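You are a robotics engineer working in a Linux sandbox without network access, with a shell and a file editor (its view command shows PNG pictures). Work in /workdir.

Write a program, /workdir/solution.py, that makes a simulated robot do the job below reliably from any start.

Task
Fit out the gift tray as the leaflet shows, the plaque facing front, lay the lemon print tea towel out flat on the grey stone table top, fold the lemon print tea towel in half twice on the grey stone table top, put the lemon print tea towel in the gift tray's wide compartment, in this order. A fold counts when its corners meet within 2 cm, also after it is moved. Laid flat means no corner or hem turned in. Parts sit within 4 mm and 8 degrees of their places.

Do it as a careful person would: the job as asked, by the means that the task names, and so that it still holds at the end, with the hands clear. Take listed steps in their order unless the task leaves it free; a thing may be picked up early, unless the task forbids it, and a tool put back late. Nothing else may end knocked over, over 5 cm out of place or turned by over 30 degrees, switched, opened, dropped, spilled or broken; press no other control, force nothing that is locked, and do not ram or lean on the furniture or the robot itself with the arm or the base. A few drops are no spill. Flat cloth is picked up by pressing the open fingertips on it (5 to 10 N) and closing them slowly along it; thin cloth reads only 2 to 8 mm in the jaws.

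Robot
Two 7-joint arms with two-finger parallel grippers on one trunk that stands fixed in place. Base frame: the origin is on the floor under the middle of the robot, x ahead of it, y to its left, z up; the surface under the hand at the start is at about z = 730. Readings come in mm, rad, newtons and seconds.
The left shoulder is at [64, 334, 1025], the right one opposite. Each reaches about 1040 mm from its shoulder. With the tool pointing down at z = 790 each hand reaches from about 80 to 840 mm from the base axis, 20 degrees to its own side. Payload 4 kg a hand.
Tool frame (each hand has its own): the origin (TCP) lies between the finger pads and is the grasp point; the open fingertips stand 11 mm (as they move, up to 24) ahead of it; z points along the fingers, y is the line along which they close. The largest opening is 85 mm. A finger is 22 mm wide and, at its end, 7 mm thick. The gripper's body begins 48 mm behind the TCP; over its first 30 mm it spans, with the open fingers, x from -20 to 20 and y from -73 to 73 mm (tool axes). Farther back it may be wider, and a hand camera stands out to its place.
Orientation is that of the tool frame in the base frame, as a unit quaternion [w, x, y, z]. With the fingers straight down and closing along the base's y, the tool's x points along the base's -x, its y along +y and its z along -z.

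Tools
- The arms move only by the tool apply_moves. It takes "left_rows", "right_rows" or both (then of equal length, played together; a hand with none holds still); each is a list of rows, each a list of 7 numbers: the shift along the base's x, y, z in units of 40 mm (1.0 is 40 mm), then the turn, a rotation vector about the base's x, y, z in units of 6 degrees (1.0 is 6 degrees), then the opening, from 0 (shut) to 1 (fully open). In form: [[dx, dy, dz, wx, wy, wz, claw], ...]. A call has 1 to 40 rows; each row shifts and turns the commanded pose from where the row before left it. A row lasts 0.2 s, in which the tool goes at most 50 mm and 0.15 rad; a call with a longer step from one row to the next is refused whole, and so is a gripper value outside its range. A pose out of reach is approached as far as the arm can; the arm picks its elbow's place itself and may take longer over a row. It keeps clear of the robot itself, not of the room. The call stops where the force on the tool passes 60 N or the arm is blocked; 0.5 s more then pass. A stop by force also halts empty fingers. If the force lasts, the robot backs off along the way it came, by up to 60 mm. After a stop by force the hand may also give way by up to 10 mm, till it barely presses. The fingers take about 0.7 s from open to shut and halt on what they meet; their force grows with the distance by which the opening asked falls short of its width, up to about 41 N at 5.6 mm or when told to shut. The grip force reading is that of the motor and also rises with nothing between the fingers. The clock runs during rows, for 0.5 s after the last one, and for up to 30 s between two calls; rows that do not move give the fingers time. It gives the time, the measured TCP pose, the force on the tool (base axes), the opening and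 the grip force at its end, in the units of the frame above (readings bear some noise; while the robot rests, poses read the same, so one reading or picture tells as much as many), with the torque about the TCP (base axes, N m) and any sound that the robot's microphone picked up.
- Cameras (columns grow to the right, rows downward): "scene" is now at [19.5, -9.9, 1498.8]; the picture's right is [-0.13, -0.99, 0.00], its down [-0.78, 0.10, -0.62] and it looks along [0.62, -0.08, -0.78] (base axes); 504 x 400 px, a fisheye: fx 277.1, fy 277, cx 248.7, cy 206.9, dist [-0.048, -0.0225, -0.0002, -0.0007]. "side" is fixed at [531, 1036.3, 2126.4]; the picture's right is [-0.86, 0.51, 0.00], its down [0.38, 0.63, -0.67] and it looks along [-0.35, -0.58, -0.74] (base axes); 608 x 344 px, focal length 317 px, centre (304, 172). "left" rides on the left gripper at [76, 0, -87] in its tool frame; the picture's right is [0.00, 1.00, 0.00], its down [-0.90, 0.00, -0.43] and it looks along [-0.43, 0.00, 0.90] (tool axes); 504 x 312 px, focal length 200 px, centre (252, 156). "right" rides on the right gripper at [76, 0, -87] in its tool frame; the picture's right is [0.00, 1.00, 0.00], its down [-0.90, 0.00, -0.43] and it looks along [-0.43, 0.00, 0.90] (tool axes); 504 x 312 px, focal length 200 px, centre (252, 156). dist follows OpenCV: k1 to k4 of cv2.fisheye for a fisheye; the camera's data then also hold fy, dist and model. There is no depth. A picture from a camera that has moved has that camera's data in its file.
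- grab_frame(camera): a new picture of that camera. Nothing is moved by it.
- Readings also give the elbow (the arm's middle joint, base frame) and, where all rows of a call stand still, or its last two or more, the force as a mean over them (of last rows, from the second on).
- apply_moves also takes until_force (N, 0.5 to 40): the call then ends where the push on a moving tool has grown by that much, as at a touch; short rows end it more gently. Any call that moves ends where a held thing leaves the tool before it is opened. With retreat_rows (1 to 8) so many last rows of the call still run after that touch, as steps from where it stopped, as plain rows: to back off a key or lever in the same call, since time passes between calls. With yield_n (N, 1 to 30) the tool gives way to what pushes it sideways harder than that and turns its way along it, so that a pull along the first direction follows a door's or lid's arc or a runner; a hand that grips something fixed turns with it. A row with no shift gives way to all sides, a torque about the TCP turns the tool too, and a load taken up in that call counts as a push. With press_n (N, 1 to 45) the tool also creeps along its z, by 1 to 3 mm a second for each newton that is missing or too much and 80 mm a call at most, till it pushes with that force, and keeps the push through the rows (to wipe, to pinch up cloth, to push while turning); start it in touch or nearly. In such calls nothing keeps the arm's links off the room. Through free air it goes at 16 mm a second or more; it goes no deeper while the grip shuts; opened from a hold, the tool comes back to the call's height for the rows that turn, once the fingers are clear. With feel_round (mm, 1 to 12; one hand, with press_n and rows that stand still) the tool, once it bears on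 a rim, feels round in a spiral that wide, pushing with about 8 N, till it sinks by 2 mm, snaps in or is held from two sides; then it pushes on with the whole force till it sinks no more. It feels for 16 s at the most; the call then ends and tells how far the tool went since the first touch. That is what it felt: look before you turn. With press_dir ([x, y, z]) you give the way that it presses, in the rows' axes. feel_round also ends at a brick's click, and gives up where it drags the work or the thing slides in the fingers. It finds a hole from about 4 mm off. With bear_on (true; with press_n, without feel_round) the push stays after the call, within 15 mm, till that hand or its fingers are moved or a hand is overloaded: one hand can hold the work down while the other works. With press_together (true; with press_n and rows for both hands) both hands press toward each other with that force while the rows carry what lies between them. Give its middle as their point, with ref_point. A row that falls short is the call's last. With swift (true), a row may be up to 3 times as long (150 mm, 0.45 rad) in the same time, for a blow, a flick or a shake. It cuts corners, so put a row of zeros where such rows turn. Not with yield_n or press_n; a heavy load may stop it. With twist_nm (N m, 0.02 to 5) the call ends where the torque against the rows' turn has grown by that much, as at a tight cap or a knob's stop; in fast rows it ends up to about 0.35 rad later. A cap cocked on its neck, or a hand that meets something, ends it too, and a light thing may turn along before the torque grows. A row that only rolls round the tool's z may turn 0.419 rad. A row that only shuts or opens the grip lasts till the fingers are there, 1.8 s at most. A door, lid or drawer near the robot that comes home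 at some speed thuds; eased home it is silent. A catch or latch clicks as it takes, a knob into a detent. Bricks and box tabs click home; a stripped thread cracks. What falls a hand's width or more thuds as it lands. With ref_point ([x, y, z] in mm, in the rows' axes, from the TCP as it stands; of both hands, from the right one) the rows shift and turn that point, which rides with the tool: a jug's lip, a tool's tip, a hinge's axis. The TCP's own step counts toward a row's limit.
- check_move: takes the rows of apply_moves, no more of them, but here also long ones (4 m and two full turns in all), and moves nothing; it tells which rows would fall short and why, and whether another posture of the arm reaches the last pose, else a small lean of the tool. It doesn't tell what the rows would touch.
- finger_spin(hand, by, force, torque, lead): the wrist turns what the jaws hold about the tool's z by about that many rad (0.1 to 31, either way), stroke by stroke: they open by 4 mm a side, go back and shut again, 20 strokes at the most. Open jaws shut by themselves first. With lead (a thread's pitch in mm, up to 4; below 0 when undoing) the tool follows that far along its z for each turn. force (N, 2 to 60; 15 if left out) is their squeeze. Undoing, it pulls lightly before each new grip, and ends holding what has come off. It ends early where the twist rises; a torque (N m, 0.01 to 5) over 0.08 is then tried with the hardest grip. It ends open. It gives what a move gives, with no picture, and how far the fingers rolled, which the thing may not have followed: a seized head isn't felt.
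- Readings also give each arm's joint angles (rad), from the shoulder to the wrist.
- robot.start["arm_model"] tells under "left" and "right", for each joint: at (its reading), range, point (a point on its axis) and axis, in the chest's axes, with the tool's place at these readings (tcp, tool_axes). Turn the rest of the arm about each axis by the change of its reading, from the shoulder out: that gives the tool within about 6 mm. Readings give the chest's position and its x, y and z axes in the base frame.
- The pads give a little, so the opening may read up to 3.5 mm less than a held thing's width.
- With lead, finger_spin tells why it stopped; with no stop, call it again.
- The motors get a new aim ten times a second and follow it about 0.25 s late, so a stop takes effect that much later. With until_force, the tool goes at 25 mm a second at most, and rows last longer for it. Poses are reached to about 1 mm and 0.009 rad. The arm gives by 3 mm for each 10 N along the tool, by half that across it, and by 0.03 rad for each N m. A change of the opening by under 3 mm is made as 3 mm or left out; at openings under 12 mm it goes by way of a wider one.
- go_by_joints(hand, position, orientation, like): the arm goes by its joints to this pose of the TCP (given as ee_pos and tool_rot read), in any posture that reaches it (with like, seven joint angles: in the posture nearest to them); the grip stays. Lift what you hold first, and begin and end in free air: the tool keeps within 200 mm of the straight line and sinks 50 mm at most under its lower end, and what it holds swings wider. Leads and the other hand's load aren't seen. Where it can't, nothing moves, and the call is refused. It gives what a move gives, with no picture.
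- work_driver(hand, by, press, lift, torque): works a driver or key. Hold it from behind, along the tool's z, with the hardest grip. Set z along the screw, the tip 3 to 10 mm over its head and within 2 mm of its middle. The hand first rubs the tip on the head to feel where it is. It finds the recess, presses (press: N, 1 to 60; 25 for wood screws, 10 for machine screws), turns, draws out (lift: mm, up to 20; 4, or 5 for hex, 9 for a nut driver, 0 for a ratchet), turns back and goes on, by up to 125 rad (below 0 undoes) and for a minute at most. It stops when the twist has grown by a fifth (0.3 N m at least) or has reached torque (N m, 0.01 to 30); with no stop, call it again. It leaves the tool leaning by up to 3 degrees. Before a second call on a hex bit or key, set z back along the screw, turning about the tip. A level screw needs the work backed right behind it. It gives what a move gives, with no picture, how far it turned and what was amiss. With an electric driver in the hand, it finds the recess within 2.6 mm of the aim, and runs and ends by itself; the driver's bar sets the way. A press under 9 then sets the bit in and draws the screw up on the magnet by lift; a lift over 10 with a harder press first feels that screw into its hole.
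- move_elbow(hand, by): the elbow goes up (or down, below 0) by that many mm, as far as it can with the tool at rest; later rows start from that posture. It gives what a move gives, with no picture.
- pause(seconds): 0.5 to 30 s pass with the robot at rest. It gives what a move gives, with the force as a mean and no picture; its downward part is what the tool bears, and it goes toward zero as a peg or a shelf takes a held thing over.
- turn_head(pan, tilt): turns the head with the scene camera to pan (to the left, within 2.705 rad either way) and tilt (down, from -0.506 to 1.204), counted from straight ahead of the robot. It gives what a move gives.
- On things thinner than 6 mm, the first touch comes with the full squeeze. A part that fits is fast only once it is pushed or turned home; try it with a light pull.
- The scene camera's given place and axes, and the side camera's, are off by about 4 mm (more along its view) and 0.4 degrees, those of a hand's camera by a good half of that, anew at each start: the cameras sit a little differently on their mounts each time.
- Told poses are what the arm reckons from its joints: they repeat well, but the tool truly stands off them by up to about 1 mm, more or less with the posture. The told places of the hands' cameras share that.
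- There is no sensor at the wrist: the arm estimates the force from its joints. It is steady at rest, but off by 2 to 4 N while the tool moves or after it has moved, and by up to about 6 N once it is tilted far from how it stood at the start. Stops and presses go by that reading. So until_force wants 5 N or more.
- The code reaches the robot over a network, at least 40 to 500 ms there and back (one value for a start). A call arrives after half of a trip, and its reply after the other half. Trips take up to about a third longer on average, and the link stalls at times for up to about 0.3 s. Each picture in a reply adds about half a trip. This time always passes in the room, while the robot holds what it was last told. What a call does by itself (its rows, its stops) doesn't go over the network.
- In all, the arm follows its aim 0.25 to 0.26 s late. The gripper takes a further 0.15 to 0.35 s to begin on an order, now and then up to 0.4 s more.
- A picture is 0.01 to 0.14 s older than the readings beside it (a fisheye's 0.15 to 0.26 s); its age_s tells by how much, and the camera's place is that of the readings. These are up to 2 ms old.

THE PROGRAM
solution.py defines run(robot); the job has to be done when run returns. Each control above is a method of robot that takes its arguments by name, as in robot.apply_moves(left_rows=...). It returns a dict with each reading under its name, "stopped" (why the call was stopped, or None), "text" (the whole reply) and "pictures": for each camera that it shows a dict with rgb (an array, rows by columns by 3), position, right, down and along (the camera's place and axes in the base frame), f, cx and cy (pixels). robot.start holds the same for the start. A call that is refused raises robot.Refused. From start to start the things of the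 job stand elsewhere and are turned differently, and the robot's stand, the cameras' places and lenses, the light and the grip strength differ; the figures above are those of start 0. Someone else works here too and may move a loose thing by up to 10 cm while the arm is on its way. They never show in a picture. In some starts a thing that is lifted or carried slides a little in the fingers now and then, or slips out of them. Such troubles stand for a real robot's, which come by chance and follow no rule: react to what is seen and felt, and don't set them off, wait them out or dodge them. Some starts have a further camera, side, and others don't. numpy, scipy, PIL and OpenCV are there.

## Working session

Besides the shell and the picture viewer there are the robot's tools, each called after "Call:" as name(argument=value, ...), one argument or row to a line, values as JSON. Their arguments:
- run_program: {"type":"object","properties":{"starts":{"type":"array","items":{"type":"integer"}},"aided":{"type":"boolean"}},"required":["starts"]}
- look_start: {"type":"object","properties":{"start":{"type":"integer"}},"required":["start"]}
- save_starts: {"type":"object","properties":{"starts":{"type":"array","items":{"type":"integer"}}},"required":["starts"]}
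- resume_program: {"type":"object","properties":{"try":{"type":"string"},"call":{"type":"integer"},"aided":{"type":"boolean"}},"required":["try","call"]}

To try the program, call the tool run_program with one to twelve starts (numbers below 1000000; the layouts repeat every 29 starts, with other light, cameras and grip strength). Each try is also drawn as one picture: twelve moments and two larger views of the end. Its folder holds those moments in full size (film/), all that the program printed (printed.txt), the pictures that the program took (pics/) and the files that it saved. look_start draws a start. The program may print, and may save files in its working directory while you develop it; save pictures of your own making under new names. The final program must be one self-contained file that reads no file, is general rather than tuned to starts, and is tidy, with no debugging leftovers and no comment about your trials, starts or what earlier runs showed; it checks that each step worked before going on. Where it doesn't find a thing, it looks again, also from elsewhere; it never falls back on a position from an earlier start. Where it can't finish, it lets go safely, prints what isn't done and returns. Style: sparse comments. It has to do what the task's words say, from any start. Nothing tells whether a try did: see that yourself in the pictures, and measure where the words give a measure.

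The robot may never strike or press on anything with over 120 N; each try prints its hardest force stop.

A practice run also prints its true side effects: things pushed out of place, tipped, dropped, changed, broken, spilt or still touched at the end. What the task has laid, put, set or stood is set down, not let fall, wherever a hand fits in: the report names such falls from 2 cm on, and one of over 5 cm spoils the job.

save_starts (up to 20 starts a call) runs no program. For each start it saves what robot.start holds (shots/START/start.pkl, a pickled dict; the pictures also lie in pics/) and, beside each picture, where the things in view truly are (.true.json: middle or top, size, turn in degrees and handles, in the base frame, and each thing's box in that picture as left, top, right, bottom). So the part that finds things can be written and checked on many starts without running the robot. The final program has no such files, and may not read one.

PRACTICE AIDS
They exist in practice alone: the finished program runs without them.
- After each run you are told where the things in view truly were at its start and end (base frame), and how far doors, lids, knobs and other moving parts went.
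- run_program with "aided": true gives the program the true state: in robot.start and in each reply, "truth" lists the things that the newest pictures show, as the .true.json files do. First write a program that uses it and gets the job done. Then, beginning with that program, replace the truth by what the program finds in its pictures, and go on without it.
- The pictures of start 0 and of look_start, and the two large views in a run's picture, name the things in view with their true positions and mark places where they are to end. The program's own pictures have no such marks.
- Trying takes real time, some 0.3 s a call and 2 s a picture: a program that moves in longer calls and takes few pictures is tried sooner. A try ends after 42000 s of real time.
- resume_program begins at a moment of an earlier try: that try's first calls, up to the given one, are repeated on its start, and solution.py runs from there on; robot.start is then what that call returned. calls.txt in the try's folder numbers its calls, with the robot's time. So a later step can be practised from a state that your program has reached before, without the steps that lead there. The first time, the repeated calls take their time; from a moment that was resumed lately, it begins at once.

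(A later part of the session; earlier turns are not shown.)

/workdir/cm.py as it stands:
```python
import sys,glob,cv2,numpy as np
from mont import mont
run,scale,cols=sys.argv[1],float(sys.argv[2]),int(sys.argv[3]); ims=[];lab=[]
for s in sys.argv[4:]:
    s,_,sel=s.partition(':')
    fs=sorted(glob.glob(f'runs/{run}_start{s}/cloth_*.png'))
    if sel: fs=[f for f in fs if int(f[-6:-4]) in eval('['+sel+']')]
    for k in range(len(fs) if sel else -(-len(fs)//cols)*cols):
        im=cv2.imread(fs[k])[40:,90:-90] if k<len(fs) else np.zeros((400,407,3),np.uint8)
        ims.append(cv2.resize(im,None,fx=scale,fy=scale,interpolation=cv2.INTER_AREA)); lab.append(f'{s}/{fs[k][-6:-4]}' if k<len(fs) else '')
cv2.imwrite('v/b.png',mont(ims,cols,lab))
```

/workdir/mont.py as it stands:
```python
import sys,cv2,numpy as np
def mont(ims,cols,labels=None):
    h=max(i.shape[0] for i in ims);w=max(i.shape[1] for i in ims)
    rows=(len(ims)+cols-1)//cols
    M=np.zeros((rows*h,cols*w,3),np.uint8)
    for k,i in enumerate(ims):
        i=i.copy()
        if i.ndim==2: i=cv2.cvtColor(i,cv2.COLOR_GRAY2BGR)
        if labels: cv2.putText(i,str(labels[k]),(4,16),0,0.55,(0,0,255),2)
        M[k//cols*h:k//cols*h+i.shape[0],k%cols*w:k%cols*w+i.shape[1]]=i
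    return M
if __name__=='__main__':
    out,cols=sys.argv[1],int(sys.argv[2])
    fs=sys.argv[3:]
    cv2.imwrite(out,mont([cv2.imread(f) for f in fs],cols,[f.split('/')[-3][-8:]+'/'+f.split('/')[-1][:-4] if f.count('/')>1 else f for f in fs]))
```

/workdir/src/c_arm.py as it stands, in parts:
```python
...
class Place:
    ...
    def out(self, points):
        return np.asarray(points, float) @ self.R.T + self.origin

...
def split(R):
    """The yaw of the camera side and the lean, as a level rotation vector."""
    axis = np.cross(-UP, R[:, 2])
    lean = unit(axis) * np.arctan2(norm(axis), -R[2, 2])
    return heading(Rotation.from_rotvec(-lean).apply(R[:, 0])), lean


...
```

Call:
run_program(
  starts=[0,3,4,6,8,10,12,14,17,19,22,27],
  aided=true,
)

```text
start 0: the program ran to its end; ended at 472 s after 141 calls; force stops 0; side effects: none; picture: runs/011_start0/film.png
truly, at the start (base frame, mm): wooden gift tray middle [465.0, -780.0, 748.0], turned 173.0 degrees; tray divider middle [443.0, -98.0, 761.0], turned -68.0 degrees; blue gift cup middle [286.0, -14.0, 764.0], turned 73.0 degrees; yellow gift cup middle [380.0, 7.0, 764.0], turned 30.0 degrees; green gift cup middle [416.0, 103.0, 749.0], turned -119.0 degrees; citrus candle middle [472.0, 3.0, 764.0], turned 39.0 degrees; gift plaque middle [522.0, 30.0, 768.0], turned -68.0 degrees; lemon print tea towel middle [443.0, -405.0, 748.0], its own corners [[508.0, -369.0, 731.0], [385.0, -299.0, 731.0], [418.0, -551.0, 731.0], [574.0, -447.0, 731.0]], 32% lying open; grey stone table top top [635.0, -362.0, 730.0], turned 91.0 degrees; gift tray's wide compartment top [511.0, -786.0, 736.0], turned 173.0 degrees; cup board middle [420.0, -42.0, 740.0], turned -68.0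 degrees
truly, at the end (base frame, mm): wooden gift tray middle [465.0, -780.0, 748.0], turned 173.0 degrees; tray divider middle [443.0, -98.0, 761.0], turned -68.0 degrees; blue gift cup middle [286.0, -14.0, 764.0], turned 73.0 degrees; yellow gift cup middle [380.0, 7.0, 764.0], turned 30.0 degrees; green gift cup middle [416.0, 103.0, 749.0], turned -119.0 degrees; citrus candle middle [472.0, 3.0, 764.0], turned 39.0 degrees; gift plaque middle [522.0, 30.0, 768.0], turned -68.0 degrees; lemon print tea towel middle [554.0, -400.0, 734.0], its own corners [[423.0, -172.0, 737.0], [388.0, -585.0, 731.0], [644.0, -626.0, 731.0], [715.0, -219.0, 731.0]], 87% lying open; grey stone table top top [635.0, -362.0, 730.0], turned 91.0 degrees; gift tray's wide compartment top [511.0, -786.0, 736.0], turned 173.0 degrees; cup board middle [420.0, -42.0, 740.0], turned -68.0 degrees

start 3: the program ran to its end; ended at 435 s after 142 calls; force stops 0; side effects: none; picture: runs/011_start3/film.png
truly, at the start (base frame, mm): wooden gift tray middle [456.0, -607.0, 748.0], turned -91.0 degrees; tray divider middle [401.0, 90.0, 761.0], turned -85.0 degrees; blue gift cup middle [314.0, 125.0, 764.0], turned 125.0 degrees; yellow gift cup middle [397.0, 170.0, 764.0], turned 170.0 degrees; green gift cup middle [316.0, 201.0, 764.0], turned 10.0 degrees; citrus candle middle [467.0, 200.0, 764.0], turned -147.0 degrees; gift plaque middle [514.0, 189.0, 768.0], turned -85.0 degrees; lemon print tea towel middle [406.0, -251.0, 749.0], its own corners [[484.0, -201.0, 731.0], [350.0, -149.0, 731.0], [387.0, -391.0, 731.0], [544.0, -302.0, 731.0]], 30% lying open; grey stone table top top [636.0, -174.0, 730.0], turned 95.0 degrees; gift tray's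 wide compartment top [457.0, -561.0, 736.0], turned -91.0 degrees; cup board middle [395.0, 150.0, 740.0], turned -85.0 degrees; gift tray leaflet middle [851.0, -500.0, 863.0], turned -74.0 degrees
truly, at the end (base frame, mm): wooden gift tray middle [456.0, -607.0, 748.0], turned -91.0 degrees; tray divider middle [401.0, 90.0, 761.0], turned -85.0 degrees; blue gift cup middle [314.0, 125.0, 764.0], turned 125.0 degrees; yellow gift cup middle [397.0, 170.0, 764.0], turned 170.0 degrees; green gift cup middle [316.0, 201.0, 764.0], turned 10.0 degrees; citrus candle middle [467.0, 200.0, 764.0], turned -147.0 degrees; gift plaque middle [514.0, 189.0, 768.0], turned -85.0 degrees; lemon print tea towel middle [492.0, -145.0, 733.0], its own corners [[284.0, -302.0, 732.0], [683.0, -273.0, 734.0], [701.0, 31.0, 731.0], [274.0, -49.0, 731.0]], 88% lying open; grey stone table top top [636.0, -174.0, 730.0], turned 95.0 degrees; gift tray's wide compartment top [457.0, -561.0, 736.0], turned -91.0 degrees; cup board middle [395.0, 150.0, 740.0], turned -85.0 degrees

start 4: the program ran to its end; ended at 485 s after 138 calls; force stops 0; side effects: none; picture: runs/011_start4/film.png
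truly, at the start (base frame, mm): wooden gift tray middle [434.0, -818.0, 748.0], turned -79.0 degrees; tray divider middle [381.0, -124.0, 761.0], turned -86.0 degrees; blue gift cup middle [287.0, -85.0, 764.0], turned 152.0 degrees; yellow gift cup middle [375.0, -9.0, 764.0], turned -86.0 degrees; green gift cup middle [359.0, -83.0, 764.0], turned -13.0 degrees; citrus candle middle [440.0, -36.0, 764.0], turned 73.0 degrees; gift plaque middle [496.0, -27.0, 768.0], turned -86.0 degrees; lemon print tea towel middle [402.0, -366.0, 748.0], its own corners [[497.0, -335.0, 731.0], [353.0, -253.0, 731.0], [379.0, -492.0, 731.0], [528.0, -391.0, 737.0]], 33% lying open; grey stone table top top [620.0, -394.0, 730.0], turned 94.0 degrees; gift tray's wide compartment top [425.0, -773.0, 736.0], turned -79.0 degrees; cup board middle [377.0, -64.0, 740.0], turned -86.0 degrees; gift tray leaflet middle [805.0, -650.0, 863.0], turned -71.0 degrees
truly, at the end (base frame, mm): wooden gift tray middle [434.0, -818.0, 748.0], turned -79.0 degrees; tray divider middle [381.0, -124.0, 761.0], turned -86.0 degrees; blue gift cup middle [287.0, -85.0, 764.0], turned 152.0 degrees; yellow gift cup middle [375.0, -9.0, 764.0], turned -86.0 degrees; green gift cup middle [359.0, -83.0, 764.0], turned -13.0 degrees; citrus candle middle [440.0, -36.0, 764.0], turned 73.0 degrees; gift plaque middle [496.0, -27.0, 768.0], turned -86.0 degrees; lemon print tea towel middle [442.0, -393.0, 733.0], its own corners [[534.0, -566.0, 731.0], [550.0, -187.0, 731.0], [264.0, -207.0, 734.0], [324.0, -592.0, 731.0]], 86% lying open; grey stone table top top [620.0, -394.0, 730.0], turned 94.0 degrees; gift tray's wide compartment top [425.0, -773.0, 736.0], turned -79.0 degrees; cup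 board middle [377.0, -64.0, 740.0], turned -86.0 degrees

start 6: the program ran to its end; ended at 381 s after 114 calls; force stops 0; side effects: none; picture: runs/011_start6/film.png
truly, at the start (base frame, mm): wooden gift tray middle [484.0, -496.0, 748.0], turned -77.0 degrees; tray divider middle [415.0, 179.0, 761.0], turned -91.0 degrees; blue gift cup middle [308.0, 246.0, 764.0], turned -123.0 degrees; yellow gift cup middle [436.0, 292.0, 764.0], turned -12.0 degrees; green gift cup middle [348.0, 322.0, 764.0], turned 38.0 degrees; citrus candle middle [486.0, 221.0, 764.0], turned 81.0 degrees; gift plaque middle [539.0, 264.0, 768.0], turned -91.0 degrees; lemon print tea towel middle [403.0, -143.0, 747.0], its own corners [[495.0, -118.0, 731.0], [357.0, -33.0, 731.0], [356.0, -269.0, 731.0], [539.0, -195.0, 731.0]], 30% lying open; grey stone table top top [631.0, -101.0, 730.0], turned 91.0 degrees; gift tray's wide compartment top [474.0, -451.0, 736.0], turned -77.0 degrees; cup board middle [417.0, 239.0, 740.0], turned -91.0 degrees
truly, at the end (base frame, mm): wooden gift tray middle [484.0, -496.0, 748.0], turned -77.0 degrees; tray divider middle [415.0, 179.0, 761.0], turned -91.0 degrees; blue gift cup middle [308.0, 246.0, 764.0], turned -123.0 degrees; yellow gift cup middle [436.0, 292.0, 764.0], turned -12.0 degrees; green gift cup middle [348.0, 322.0, 764.0], turned 38.0 degrees; citrus candle middle [486.0, 221.0, 764.0], turned 81.0 degrees; gift plaque middle [539.0, 264.0, 768.0], turned -91.0 degrees; lemon print tea towel middle [433.0, -69.0, 736.0], its own corners [[357.0, -21.0, 737.0], [326.0, -260.0, 731.0], [602.0, -271.0, 731.0], [510.0, 119.0, 731.0]], 73% lying open; grey stone table top top [631.0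, -101.0, 730.0], turned 91.0 degrees; gift tray's wide compartment top [474.0, -451.0, 736.0], turned -77.0 degrees; cup board middle [417.0, 239.0, 740.0], turned -91.0 degrees

start 8: the program ran to its end; ended at 532 s after 161 calls; force stops 0; side effects: none; picture: runs/011_start8/film.png
truly, at the start (base frame, mm): wooden gift tray middle [508.0, -489.0, 748.0], turned -85.0 degrees; tray divider middle [437.0, 225.0, 761.0], turned -87.0 degrees; blue gift cup middle [381.0, 287.0, 764.0], turned -87.0 degrees; yellow gift cup middle [433.0, 340.0, 764.0], turned -87.0 degrees; green gift cup middle [362.0, 355.0, 764.0], turned -169.0 degrees; citrus candle middle [491.0, 320.0, 764.0], turned -92.0 degrees; gift plaque middle [554.0, 319.0, 768.0], turned -87.0 degrees; lemon print tea towel middle [445.0, -79.0, 749.0], its own corners [[531.0, -48.0, 731.0], [384.0, 27.0, 731.0], [411.0, -221.0, 731.0], [568.0, -87.0, 736.0]], 30% lying open; grey stone table top top [663.0, -63.0, 730.0], turned 92.0 degrees; gift tray's wide compartment top [504.0, -444.0, 736.0], turned -85.0 degrees; cup board middle [433.0, 285.0, 740.0], turned -87.0 degrees
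truly, at the end (base frame, mm): wooden gift tray middle [508.0, -489.0, 748.0], turned -85.0 degrees; tray divider middle [437.0, 225.0, 761.0], turned -87.0 degrees; blue gift cup middle [381.0, 287.0, 764.0], turned -87.0 degrees; yellow gift cup middle [433.0, 340.0, 764.0], turned -87.0 degrees; green gift cup middle [362.0, 355.0, 764.0], turned -169.0 degrees; citrus candle middle [491.0, 320.0, 764.0], turned -92.0 degrees; lemon print tea towel middle [476.0, -55.0, 738.0], its own corners [[309.0, 58.0, 733.0], [667.0, 4.0, 759.0], [724.0, -85.0, 731.0], [295.0, -219.0, 731.0]], 58% lying open; grey stone table top top [663.0, -63.0, 730.0], turned 92.0 degrees; gift tray's wide compartment top [504.0, -444.0, 736.0], turned -85.0 degrees; cup board middle [433.0, 285.0, 740.0], turned -87.0 degrees

start 10: the program ran to its end; ended at 442 s after 121 calls; force stops 0; side effects: none; picture: runs/011_start10/film.png
truly, at the start (base frame, mm): wooden gift tray middle [459.0, -477.0, 748.0], turned 179.0 degrees; tray divider middle [400.0, 211.0, 761.0], turned -83.0 degrees; blue gift cup middle [390.0, 269.0, 764.0], turned -74.0 degrees; yellow gift cup middle [362.0, 402.0, 749.0], turned 7.0 degrees; green gift cup middle [303.0, 304.0, 764.0], turned -88.0 degrees; citrus candle middle [429.0, 359.0, 764.0], turned 63.0 degrees; gift plaque middle [510.0, 314.0, 768.0], turned -83.0 degrees; lemon print tea towel middle [386.0, 33.0, 749.0], its own corners [[471.0, 43.0, 731.0], [355.0, 152.0, 731.0], [351.0, -97.0, 731.0], [495.0, 32.0, 732.0]], 29% lying open; grey stone table top top [596.0, -42.0, 730.0], turned 92.0 degrees; gift tray's wide compartment top [505.0, -478.0, 736.0], turned 179.0 degrees; cup board middle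 [392.0, 270.0, 740.0], turned -83.0 degrees; gift tray leaflet middle [878.0, -308.0, 863.0], turned -91.0 degrees
truly, at the end (base frame, mm): wooden gift tray middle [459.0, -477.0, 748.0], turned 179.0 degrees; tray divider middle [400.0, 211.0, 761.0], turned -83.0 degrees; blue gift cup middle [390.0, 269.0, 764.0], turned -74.0 degrees; yellow gift cup middle [362.0, 402.0, 749.0], turned 7.0 degrees; green gift cup middle [303.0, 304.0, 764.0], turned -88.0 degrees; citrus candle middle [429.0, 359.0, 764.0], turned 63.0 degrees; gift plaque middle [510.0, 314.0, 768.0], turned -83.0 degrees; lemon print tea towel middle [445.0, -89.0, 736.0], its own corners [[595.0, -238.0, 731.0], [588.0, 106.0, 737.0], [317.0, 126.0, 731.0], [332.0, -307.0, 738.0]], 79% lying open; grey stone table top top [596.0, -42.0, 730.0], turned 92.0 degrees; gift tray's wide compartment top [505.0, -478.0, 736.0], turned 179.0 degrees; gift tray leaflet middle [878.0, -308.0, 863.0], turned -91.0 degrees; cup board middle [392.0, 270.0, 740.0], turned -83.0 degrees

start 12: the program ran to its end; ended at 605 s after 191 calls; force stops 0; side effects: none; picture: runs/011_start12/film.png
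truly, at the start (base frame, mm): wooden gift tray middle [480.0, -716.0, 748.0], turned -71.0 degrees; tray divider middle [403.0, -36.0, 761.0], turned -86.0 degrees; blue gift cup middle [467.0, 12.0, 764.0], turned -24.0 degrees; yellow gift cup middle [367.0, 82.0, 764.0], turned 32.0 degrees; green gift cup middle [270.0, 28.0, 764.0], turned 43.0 degrees; citrus candle middle [470.0, 145.0, 748.0], turned 177.0 degrees; gift plaque middle [519.0, 60.0, 768.0], turned -86.0 degrees; lemon print tea towel middle [375.0, -316.0, 749.0], its own corners [[458.0, -292.0, 731.0], [322.0, -218.0, 731.0], [337.0, -456.0, 731.0], [494.0, -354.0, 731.0]], 30% lying open; grey stone table top top [632.0, -307.0, 730.0], turned 94.0 degrees; gift tray's wide compartment top [465.0, -672.0, 736.0], turned -71.0 degrees; cup board middle [399.0, 23.0, 740.0], turned -86.0 degrees; gift tray leaflet middle [815.0, -567.0, 863.0], turned -85.0 degrees
truly, at the end (base frame, mm): wooden gift tray middle [480.0, -716.0, 748.0], turned -71.0 degrees; tray divider middle [403.0, -36.0, 761.0], turned -86.0 degrees; blue gift cup middle [467.0, 12.0, 764.0], turned -24.0 degrees; yellow gift cup middle [367.0, 82.0, 764.0], turned 32.0 degrees; green gift cup middle [270.0, 28.0, 764.0], turned 43.0 degrees; citrus candle middle [470.0, 145.0, 748.0], turned 177.0 degrees; gift plaque middle [519.0, 60.0, 768.0], turned -86.0 degrees; lemon print tea towel middle [400.0, -246.0, 737.0], its own corners [[365.0, -481.0, 735.0], [632.0, -185.0, 756.0], [492.0, -63.0, 731.0], [288.0, -253.0, 739.0]], 68% lying open; grey stone table top top [632.0, -307.0, 730.0], turned 94.0 degrees; gift tray's wide compartment top [465.0, -672.0, 736.0], turned -71.0 degrees; cup board middle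 [399.0, 23.0, 740.0], turned -86.0 degrees

start 14: the program ran to its end; ended at 535 s after 181 calls; force stops 0; side effects: none; picture: runs/011_start14/film.png
truly, at the start (base frame, mm): wooden gift tray middle [392.0, -631.0, 748.0], turned -84.0 degrees; tray divider middle [407.0, 76.0, 761.0], turned -90.0 degrees; blue gift cup middle [317.0, 131.0, 764.0], turned 87.0 degrees; yellow gift cup middle [409.0, 191.0, 764.0], turned -90.0 degrees; green gift cup middle [321.0, 202.0, 764.0], turned -133.0 degrees; citrus candle middle [491.0, 168.0, 764.0], turned -178.0 degrees; gift plaque middle [528.0, 164.0, 768.0], turned -90.0 degrees; lemon print tea towel middle [369.0, -204.0, 746.0], its own corners [[459.0, -195.0, 731.0], [339.0, -86.0, 731.0], [324.0, -335.0, 731.0], [481.0, -212.0, 741.0]], 30% lying open; grey stone table top top [603.0, -227.0, 730.0], turned 90.0 degrees; gift tray's wide compartment top [387.0, -585.0, 736.0], turned -84.0 degrees; cup board middle [406.0, 136.0, 740.0], turned -90.0 degrees; gift tray leaflet middle [832.0, -499.0, 863.0], turned -82.0 degrees
truly, at the end (base frame, mm): wooden gift tray middle [392.0, -631.0, 748.0], turned -84.0 degrees; tray divider middle [407.0, 76.0, 761.0], turned -90.0 degrees; blue gift cup middle [317.0, 131.0, 764.0], turned 87.0 degrees; yellow gift cup middle [409.0, 191.0, 764.0], turned -90.0 degrees; green gift cup middle [321.0, 202.0, 764.0], turned -133.0 degrees; citrus candle middle [491.0, 168.0, 764.0], turned -178.0 degrees; gift plaque middle [528.0, 164.0, 768.0], turned -90.0 degrees; lemon print tea towel middle [452.0, -221.0, 732.0], its own corners [[606.0, -384.0, 731.0], [605.0, -13.0, 731.0], [302.0, 2.0, 731.0], [328.0, -411.0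, 731.0]], 90% lying open; grey stone table top top [603.0, -227.0, 730.0], turned 90.0 degrees; gift tray's wide compartment top [387.0, -585.0, 736.0], turned -84.0 degrees; gift tray leaflet middle [832.0, -499.0, 863.0], turned -82.0 degrees; cup board middle [406.0, 136.0, 740.0], turned -90.0 degrees; post board middle [549.0, 113.0, 464.0], turned -90.0 degrees

start 17: the program ran to its end; ended at 461 s after 137 calls; force stops 0; side effects: none; picture: runs/011_start17/film.png
truly, at the start (base frame, mm): wooden gift tray middle [403.0, -695.0, 748.0], turned -88.0 degrees; tray divider middle [386.0, 2.0, 761.0], turned -93.0 degrees; blue gift cup middle [359.0, 66.0, 764.0], turned 114.0 degrees; yellow gift cup middle [334.0, 200.0, 749.0], turned -18.0 degrees; green gift cup middle [258.0, 79.0, 764.0], turned 76.0 degrees; citrus candle middle [448.0, 63.0, 764.0], turned -93.0 degrees; gift plaque middle [513.0, 82.0, 768.0], turned -93.0 degrees; lemon print tea towel middle [352.0, -285.0, 748.0], its own corners [[444.0, -286.0, 731.0], [328.0, -178.0, 731.0], [285.0, -407.0, 731.0], [468.0, -342.0, 732.0]], 30% lying open; grey stone table top top [588.0, -281.0, 730.0], turned 88.0 degrees; gift tray's wide compartment top [401.0, -649.0, 736.0], turned -88.0 degrees; cup board middle [390.0, 62.0, 740.0], turned -93.0 degrees; gift tray leaflet middle [739.0, -540.0, 863.0], turned -98.0 degrees
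truly, at the end (base frame, mm): wooden gift tray middle [403.0, -695.0, 748.0], turned -88.0 degrees; tray divider middle [386.0, 2.0, 761.0], turned -93.0 degrees; blue gift cup middle [359.0, 66.0, 764.0], turned 114.0 degrees; yellow gift cup middle [334.0, 200.0, 749.0], turned -18.0 degrees; green gift cup middle [258.0, 79.0, 764.0], turned 76.0 degrees; citrus candle middle [448.0, 63.0, 764.0], turned -93.0 degrees; gift plaque middle [513.0, 82.0, 768.0], turned -93.0 degrees; lemon print tea towel middle [402.0, -269.0, 735.0], its own corners [[252.0, -486.0, 731.0], [286.0, -67.0, 735.0], [525.0, -37.0, 731.0], [520.0, -461.0, 731.0]], 86% lying open; grey stone table top top [588.0, -281.0, 730.0], turned 88.0 degrees; gift tray's wide compartment top [401.0, -649.0, 736.0], turned -88.0 degrees; cup board middle [390.0, 62.0, 740.0], turned -93.0 degrees

start 19: the program ran to its end; ended at 475 s after 152 calls; force stops 0; side effects: none; picture: runs/011_start19/film.png
truly, at the start (base frame, mm): wooden gift tray middle [503.0, -769.0, 748.0], turned -95.0 degrees; tray divider middle [405.0, -76.0, 761.0], turned -74.0 degrees; blue gift cup middle [370.0, -41.0, 764.0], turned 3.0 degrees; yellow gift cup middle [462.0, 2.0, 764.0], turned 25.0 degrees; green gift cup middle [306.0, 82.0, 749.0], turned -153.0 degrees; citrus candle middle [432.0, 54.0, 764.0], turned 99.0 degrees; gift plaque middle [497.0, 42.0, 768.0], turned -74.0 degrees; lemon print tea towel middle [387.0, -381.0, 753.0], its own corners [[470.0, -363.0, 731.0], [350.0, -267.0, 731.0], [325.0, -510.0, 731.0], [491.0, -410.0, 731.0]], 26% lying open; grey stone table top top [641.0, -360.0, 730.0], turned 96.0 degrees; gift tray's wide compartment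 top [507.0, -723.0, 736.0], turned -95.0 degrees; cup board middle [388.0, -19.0, 740.0], turned -74.0 degrees
truly, at the end (base frame, mm): wooden gift tray middle [503.0, -769.0, 748.0], turned -95.0 degrees; tray divider middle [405.0, -76.0, 761.0], turned -74.0 degrees; blue gift cup middle [370.0, -41.0, 764.0], turned 3.0 degrees; yellow gift cup middle [462.0, 2.0, 764.0], turned 25.0 degrees; green gift cup middle [306.0, 82.0, 749.0], turned -153.0 degrees; citrus candle middle [432.0, 54.0, 764.0], turned 99.0 degrees; gift plaque middle [497.0, 42.0, 768.0], turned -74.0 degrees; lemon print tea towel middle [513.0, -338.0, 733.0], its own corners [[302.0, -182.0, 731.0], [438.0, -573.0, 731.0], [720.0, -517.0, 732.0], [593.0, -84.0, 742.0]], 94% lying open; grey stone table top top [641.0, -360.0, 730.0], turned 96.0 degrees; gift tray's wide compartment top [507.0, -723.0, 736.0], turned -95.0 degrees; cup board middle [388.0, -19.0, 740.0], turned -74.0 degrees

start 22: the program ran to its end; ended at 573 s after 180 calls; force stops 0; side effects: none; picture: runs/011_start22/film.png
truly, at the start (base frame, mm): wooden gift tray middle [379.0, -824.0, 748.0], turned -98.0 degrees; tray divider middle [404.0, -121.0, 761.0], turned -94.0 degrees; blue gift cup middle [356.0, -53.0, 764.0], turned -94.0 degrees; yellow gift cup middle [295.0, -66.0, 764.0], turned 179.0 degrees; green gift cup middle [375.0, 18.0, 764.0], turned 149.0 degrees; citrus candle middle [478.0, -40.0, 764.0], turned 104.0 degrees; gift plaque middle [531.0, -41.0, 768.0], turned -94.0 degrees; lemon print tea towel middle [369.0, -438.0, 748.0], its own corners [[456.0, -414.0, 731.0], [336.0, -317.0, 731.0], [320.0, -567.0, 731.0], [479.0, -455.0,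 731.0]], 30% lying open; grey stone table top top [593.0, -425.0, 730.0], turned 85.0 degrees; gift tray's wide compartment top [385.0, -778.0, 736.0], turned -98.0 degrees; cup board middle [408.0, -61.0, 740.0], turned -94.0 degrees; gift tray leaflet middle [792.0, -778.0, 863.0], turned -96.0 degrees
truly, at the end (base frame, mm): wooden gift tray middle [379.0, -824.0, 748.0], turned -98.0 degrees; tray divider middle [404.0, -121.0, 761.0], turned -94.0 degrees; blue gift cup middle [356.0, -53.0, 764.0], turned -94.0 degrees; yellow gift cup middle [295.0, -66.0, 764.0], turned 179.0 degrees; green gift cup middle [375.0, 18.0, 764.0], turned 149.0 degrees; citrus candle middle [478.0, -40.0, 764.0], turned 104.0 degrees; lemon print tea towel middle [436.0, -404.0, 736.0], its own corners [[693.0, -337.0, 731.0], [393.0, -617.0, 731.0], [282.0, -379.0, 736.0], [489.0, -212.0, 747.0]], 73% lying open; grey stone table top top [593.0, -425.0, 730.0], turned 85.0 degrees; gift tray's wide compartment top [385.0, -778.0, 736.0], turned -98.0 degrees; cup board middle [408.0, -61.0, 740.0], turned -94.0 degrees; gift tray leaflet middle [792.0, -778.0, 863.0], turned -96.0 degrees

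start 27: the program ran to its end; ended at 497 s after 151 calls; force stops 0; side effects: none; picture: runs/011_start27/film.png
truly, at the start (base frame, mm): wooden gift tray middle [490.0, -525.0, 748.0], turned -90.0 degrees; tray divider middle [404.0, 177.0, 761.0], turned -94.0 degrees; blue gift cup middle [345.0, 239.0, 764.0], turned -166.0 degrees; yellow gift cup middle [385.0, 365.0, 749.0], turned -2.0 degrees; green gift cup middle [273.0, 248.0, 764.0], turned 43.0 degrees; citrus candle middle [476.0, 237.0, 764.0], turned 23.0 degrees; gift plaque middle [532.0, 255.0, 768.0], turned -94.0 degrees; lemon print tea towel middle [437.0, -141.0, 748.0], its own corners [[517.0, -115.0, 731.0], [392.0, -20.0, 731.0], [409.0, -274.0, 731.0], [544.0, -132.0, 742.0]], 30% lying open; grey stone table top top [630.0, -94.0, 730.0], turned 92.0 degrees; gift tray's wide compartment top [490.0, -479.0, 736.0], turned -90.0 degrees; cup board middle [408.0, 236.0, 740.0], turned -94.0 degrees; gift tray leaflet middle [868.0, -356.0, 863.0], turned -101.0 degrees
truly, at the end (base frame, mm): wooden gift tray middle [490.0, -525.0, 748.0], turned -90.0 degrees; tray divider middle [404.0, 177.0, 761.0], turned -94.0 degrees; blue gift cup middle [345.0, 239.0, 764.0], turned -166.0 degrees; yellow gift cup middle [385.0, 365.0, 749.0], turned -2.0 degrees; green gift cup middle [273.0, 248.0, 764.0], turned 43.0 degrees; citrus candle middle [476.0, 237.0, 764.0], turned 23.0 degrees; gift plaque middle [532.0, 255.0, 768.0], turned -94.0 degrees; lemon print tea towel middle [482.0, -130.0, 734.0], its own corners [[259.0, -227.0, 739.0], [652.0, -185.0, 731.0], [711.0, 12.0, 731.0], [268.0, -15.0, 731.0]], 86% lying open; grey stone table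 top top [630.0, -94.0, 730.0], turned 92.0 degrees; gift tray's wide compartment top [490.0, -479.0, 736.0], turned -90.0 degrees; cup board middle [408.0, 236.0, 740.0], turned -94.0 degrees
```

```bash
cd /workdir; cat > lg2.py <<'E'
import sys,glob,re
for d in sorted(glob.glob('runs/'+sys.argv[1]+'*'),key=lambda d:int(d.split('start')[1])):
    if len(sys.argv)>2 and d.split('start')[1] not in sys.argv[2:]: continue
    t=open(d+'/out.txt').read().split('Traceback')
    tail=t[1].strip().split('\n')[-1][:80] if len(t)>1 else ''
    t=t[0]
    t=re.sub(r' c=\d+ t=\d+ r=\d+ \[\[.*?\]\] ([\d.]+) \S+ \S+',r'',t)
    t=re.sub(r' lean (\d) ',' ',t); t=re.sub(r' z 7\d\d c=\d+','',t); t=re.sub(r'\n   carried.*','',t)
    t=re.sub(r'\n   ',' ',t).replace('pinch ','').replace('right ','R').replace('left ','L').replace(', ',',').replace('shake ','').replace(' lean ','@').replace(' a=0',' ').replace(' hem=',' h')
    t=re.sub(r'beds.*','',t); t=re.sub(r'\nS\d+l \S+ n=\d',' ;',t); t=re.sub(r'\nS',' |',t); t=re.sub(r'\n  ! (\d+) .{0,70}.*',r' !\1',t)
    print('==',d[14:],t[:1500].replace('\n',' '),tail[-40:])
E
python lg2.py 011; python cm.py 011 0.56 8 0:4,5,6,7,8,9,10,11 3:4,5,6,7,8,9,10,11 4:4,5,6,7,8,9,10,11 10:4,5,6,7,8,9,10,11 17:4,5,6,7,8,9,10,11
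```

```text
== 0 key 362 unslide 0 52  |1r .32 n=0 R2.4 ; L0.0@32 ; L3.2@40 |4r .39 n=2 R2.4 |5r .81 n=1 R2.8 ; L3.2@24 |7r .31 n=0 R6.4 |8r .85 n=2 away deep [1,1] R2.8 L2.8 |9r .98 n=3 away deep [1,1] R3.6 L2.4@30 |10r .98 n=4 [450,273,430,313] [5,2,2,7] h1.00 toward wide [1,1] R2.4 L2.4@16 |11r .99 n=3 toward deep [1,1] R4.4 L2.4@40 |12r .87 n=3 toward wide [1,1] R2.4@20 L2.4  ble: the towel does not come to lie flat
== 3 key 174 unslide 0 52  |1r .30 n=0 R4.8 ; L0.0 ; L4.0 |4r .40 n=1 R2.5 |5r .58 n=3 R2.9 ; L6.1 |7r .43 n=2 R7.2 |8r .96 n=3 toward wide [1,1] R2.9 L2.5 |9r .93 n=2 toward wide [1,0] R2.5 L5.1 |10r .84 n=1 toward wide [0,1] R4.0 L5.1 |11r .75 n=2 toward deep [1,1] R2.5 L2.5 |12r .95 n=3 toward deep [1,1] R2.9 L2.9  ble: the towel does not come to lie flat
== 4 key 394 unslide 0 52  |1r .33 n=0 R4.0 ; L3.2@18 |3r .28 n=0 R7.2 |4r .54 n=1 R3.2 ; L4.5 |6r .44 n=0 R2.4 |7r .65 n=0 R2.4 ; L3.2 |9r .43 n=1 R5.1 |10r .78 n=2 toward wide [1,1] R3.2 L6.4 |11r .96 n=3 toward wide [1,1] R6.1 L2.9 |12r .89 n=2 toward wide [1,1] R2.9 L3.2 |13r .90 n=2 toward wide [1,1] R3.2 L3.2  ble: the towel does not come to lie flat
== 6 key 101 unslide 1 46  |1r .30 n=0 R3.6 ; L4.4 |3r .47 n=1 R2.3 |4r .82 n=1 away wide [0,1] R2.9@26 L2.3@14 |5r .88 n=1 toward wide [0,1] R2.3 L3.1 |6r .76 n=2 toward wide [0,1] R2.3 L3.1 |7r .76 n=2 toward wide [0,1] R3.1 L3.9 |8r .69 n=1 away wide [0,1] R2.9 L3.9 |9r .60 n=1 toward wide [0,1] R2.1 L3.1  ble: the towel does not come to lie flat
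== 8 key 63 unslide 1 52  |1r .30 n=1 R4.5 ; L3.8 |3r .32 n=0 R4.5 |4r .48 n=1 away wide [1,0] R2.9 L3.5@22 |5r .68 n=0 R7.0 ; L3.8 |7r .45 n=1 R4.5 |8r .41 n=2 R3.2 ; L2.9 |10r .24 n=1 R3.8 |11r .46 n=1 away wide [0,1] R6.1 L5.1@34 |12r .46 n=2 toward deep [1,1] R2.9 !115 !118 !120  ble: the towel does not come to lie flat
== 10 key 42 unslide 0 52  |1r .31 n=0 R4.3 ; L3.2 |3r .39 n=1 R2.9 |4r .63 n=1 toward wide [0,1] R2.9 L2.9 |5r .72 n=1 toward wide [0,1] R4.0 L2.2 |6r .65 n=0 R10.1 ; L4.3 |8r .35 n=2 R5.0 |9r .90 n=3 away wide [1,1] R8.3@12 L2.9 |10r .89 n=3 away wide [1,1] R5.8 L2.9 |11r .80 n=1 away wide [1,0] R2.9 L2.9  ble: the towel does not come to lie flat
== 12 key 307 unslide 1 52  |1r .29 n=1 R8.1 ; L4.4 |3r .34 n=1 R2.2 |4r .50 n=2 R3.7 ; L2.2 |6r .19 n=0 R3.7 |7r .38 n=2 R1.9 ; L3.3 |9r .26 n=1 R2.2 |10r .32 n=1 R7.0 ; L14.4 |12r .18 n=2 R3.0 |13r .29 n=0 R6.3 ; L3.7 |15r .27 n=0 R3.7 |16r .32 n=0 R4.4@10 ; L3.3@30 |18r .21 n=1 R6.3 |19r .46 n=1 R1.9 ; L3.7@10 |21r .38 n=1 R3.0  ble: the towel does not come to lie flat
== 14 key 227 unslide 1 52  |1r .31 n=1 R4.8 ; L3.6 |3r .31 n=1 R2.9 |4r .38 n=2 R1.9 ; L3.6 |6r .38 n=1 R3.6 |7r .39 n=0 R3.6 ; L1.7 |9r .40 n=1 R2.4 |10r .52 n=0 R3.1 ; L3.6 |12r .42 n=1 R0.0 |13r .24 n=1 R2.4 |14r .83 n=2 away wide [0,1] !121 !122 !123 !124 !125 !126 !127  ble: the towel does not come to lie flat
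== 17 key 281 unslide 1 46  |1r .31 n=1 R5.0 ; L3.6 |3r .29 n=1 R2.9 |4r .45 n=2 R2.9 ; L11.9 |6r .40 n=0 R2.5 |7r .84 n=2 away deep [1,1] R2.5 !64 !66 !68  ble: the towel does not come to lie flat
== 19 key 360 unslide 0 46  |1r .26 n=0 R3.5 ; L4.0@30 |3r .18 n=0 R3.3@12 |4r .35 n=0 R4.0 ; L2.0 |6r .44 n=1 R4.8 !53 !64 !66 !68 !79  ble: the towel does not come to lie flat
== 22 key 425 unslide 1 46  |1r .31 n=0 R6.3 ; L2.4@14 |3r .32 n=1 R3.1 !29 !85 !162  ble: the towel does not come to lie flat
== 27 key 94 unslide 0 52  |1r .32 n=0 R3.6 ; L2.8 |3r .32 n=0 R5.2 |4r .44 n=0 R3.6 ; L2.8 !45 !78 !132  ble: the towel does not come to lie flat
```

View /workdir/v/b.png

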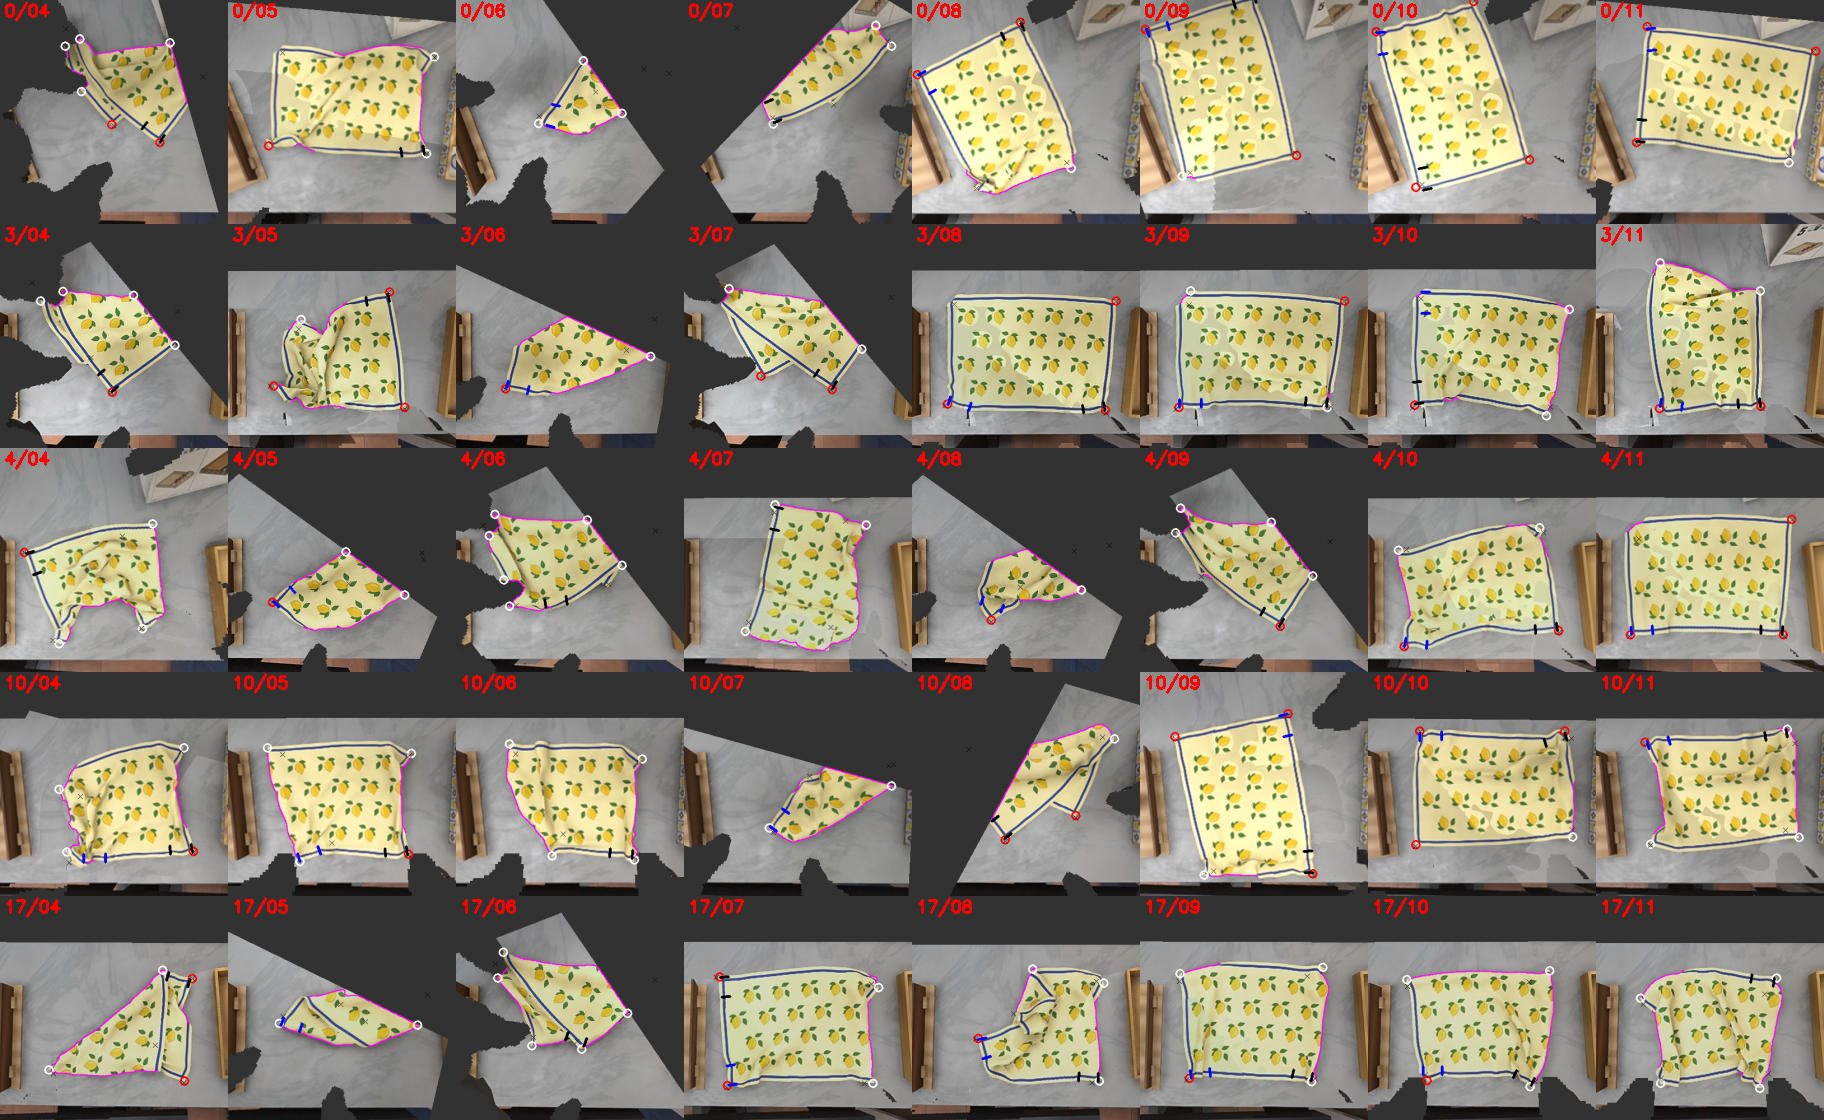

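```bash
cd /workdir; which gcc cc g++ clang tcc; python -c "import numba" ; python -c "import mujoco"; ls runs/011_start3/film | head -30 | tr '\n' ' '; python - <<'E'
import cv2,glob
print(cv2.imread(glob.glob('/workdir/runs/011_start3/film/*')[0]).shape)
E
grep -h 'carried \[.*span' runs/011_start3/out.txt | tr -d '\n'; grep -h '  !' runs/011_start{8,14,17,19,22,27}/out.txt | cut -c1-190 | awk 'NR%3==1' | head -14;  grep -h 'put_down' runs/011_start*/out.txt | cut -c1-100 | sort | uniq -c
```

```text
00_0s.png 01_20s.png 02_44s.png 03_68s.png 04_87s.png 05_118s.png 06_146s.png 07_194s.png 08_229s.png 09_299s.png 10_357s.png 11_435s.png (400, 640, 3)
   carried [3.6, 2.5] span 311   carried [3.6, 2.5] span 251   carried [2.5, 2.9] span 420   carried [2.5, 2.9] span 346   carried [2.5, 2.5] span 331   carried [2.5, 2.5] span 285   carried [2.5, 2.5] span 190   carried [2.5, 2.5] span 199   carried [2.9, 2.9] span 180  ! 115 ['left hand out of reach, approached as far as the arm can: row 18 (row 18: the arm would meet the other arm; short by 27.0 mm and 0.105 rad)']
  ! 121 ["right hand out of reach, approached as far as the arm can: row 5 (row 5: the arm would meet the robot's body; short by 2.0 mm and 0.0 rad)"]
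  ! 124 ['left hand out of reach, approached as far as the arm can: row 2 (row 2: the arm would meet the other arm; short by 27.0 mm and 0.07 rad)']
  ! 127 ['left hand out of reach, approached as far as the arm can: row 1 (row 1: the arm would meet the other arm; short by 32.0 mm and 0.0 rad)']
  ! 68 ['left hand out of reach, approached as far as the arm can: row 3 (row 3: the arm would meet the other arm; short by 28.0 mm and 0.07 rad)']
  ! 66 ['right hand out of reach, approached as far as the arm can: row 4 (row 4: the arm would meet the other arm; short by 8.0 mm and 0.0 rad)']
  ! 29 ['left hand out of reach, approached as far as the arm can: row 1 (row 1: the arm would meet the other arm; short by 40.0 mm and 0.0 rad)']
  ! 45 ['stopped in row 3 (left hand): the held thing left the tool; the commanded pose is now the measured one']
      4    put_down Slipped: the towel slips out of the fingers
      2    put_down Trouble: the arms do not get through with the towel: out of reach
      1    put_down Trouble: the left hand does not get to [ 395. -155.  781.]
      1    put_down Trouble: the left hand does not get to [230. -52. 781.]
      1    put_down Trouble: the left hand does not get to [284. -93. 781.]which: no gcc in (/usr/local/sbin:/usr/local/bin:/usr/sbin:/usr/bin:/sbin:/bin)
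which: no cc in (/usr/local/sbin:/usr/local/bin:/usr/sbin:/usr/bin:/sbin:/bin)
which: no g++ in (/usr/local/sbin:/usr/local/bin:/usr/sbin:/usr/bin:/sbin:/bin)
which: no clang in (/usr/local/sbin:/usr/local/bin:/usr/sbin:/usr/bin:/sbin:/bin)
which: no tcc in (/usr/local/sbin:/usr/local/bin:/usr/sbin:/usr/bin:/sbin:/bin)
Traceback (most recent call last):
  File "<string>", line 1, in <module>
    import numba
ModuleNotFoundError: No module named 'numba'
```

View /workdir/runs/011_start3/film.png

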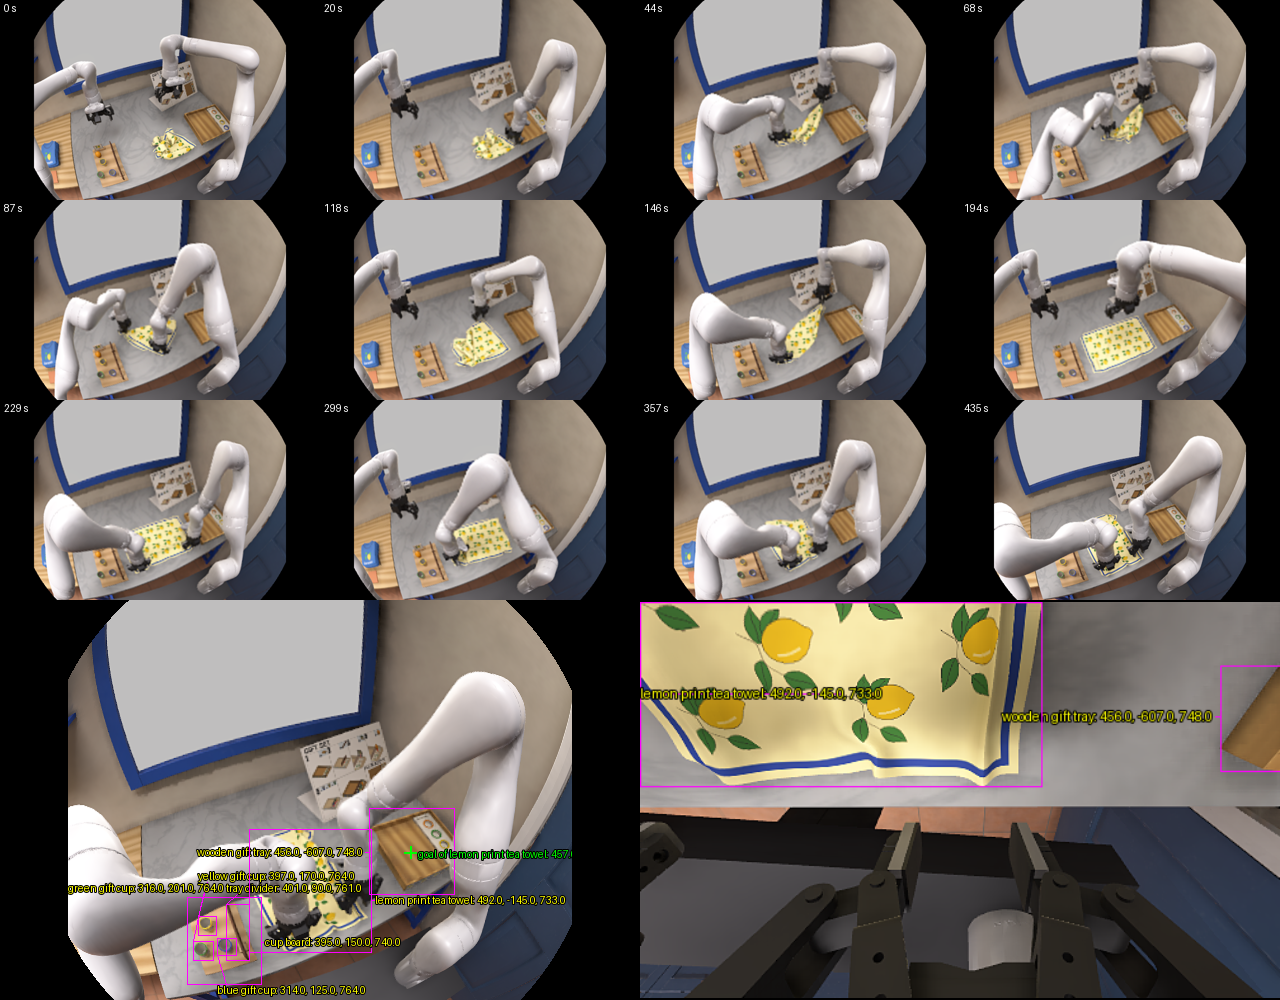

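```bash
cd /tmp; python -c "import mujoco; print(mujoco.__version__)"; python -V; free -g | head -2; cd /workdir; for s in 0 4 6 8 10 12 14 17 19 22 27; do echo -n "$s: "; grep -h 'carried \[.*span\|^S[0-9]*r' runs/011_start$s/out.txt | sed 's/.*span //; s/^S[0-9]*r a=\([0-9.]*\).*/(\1)/' | head -22 | tr '\n' ' '; echo; done
```

```text
3.10.0
Python 3.13.15
               total        used        free      shared  buff/cache   available
Mem:               3           0           3           0           0           3
0: (0.32) 313 (0.39) 328 (0.81) 355 (0.31) 206 (0.85) 246 (0.98) 199 (0.98) 342 (0.99) 198 (0.87) 336 
4: (0.33) 317 (0.28) 214 (0.54) 401 (0.44) 279 (0.65) 364 (0.43) 333 (0.78) 328 (0.96) 324 (0.89) 329 (0.90) 328 
6: (0.30) 370 (0.47) 247 (0.82) 332 (0.88) 225 (0.76) 222 (0.76) 229 (0.69) 208 (0.60) 221 
8: (0.30) 320 (0.32) 266 (0.48) 170 (0.68) 395 (0.45) 313 (0.41) 381 (0.24) 263 (0.46) 163 (0.46) (0.26) 239 (0.21) 162 
10: (0.31) 318 (0.39) 274 (0.63) 211 (0.72) 177 (0.65) 354 (0.35) 224 (0.90) 329 (0.89) 310 (0.80) 266 
12: (0.29) 296 (0.34) 304 (0.50) 339 (0.19) 236 (0.38) 293 (0.26) 190 (0.32) 295 (0.18) 222 (0.29) 321 (0.27) 234 (0.32) 268 
14: (0.31) 341 (0.31) 233 (0.38) 356 (0.38) 256 (0.39) 316 (0.40) 314 (0.52) 344 (0.42) (0.24) 236 (0.83) (0.45) 370 (0.44) 231 
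17: (0.31) 316 (0.29) 297 (0.45) 392 (0.40) 277 (0.84) (0.54) 240 (0.80) 223 (0.72) 189 (0.66) 358 (0.44) 334 
19: (0.26) 288 (0.18) 118 (0.35) 402 (0.44) 352 (0.39) (0.39) (0.20) 375 (0.39) 326 (0.93) 213 (0.92) 331 
22: (0.31) 338 (0.32) 248 (0.64) 264 (0.90) 336 (0.81) 367 (0.40) 237 (0.40) 421 (0.37) 350 (0.43) 341 (0.37) 328 (0.51) 368 
27: (0.32) 338 (0.32) 237 (0.44) 313 (0.22) 377 (0.36) (0.36) 256 (0.30) 343 (0.35) 293 (0.81) 331 (0.88) 321 (0.63) 188 
```

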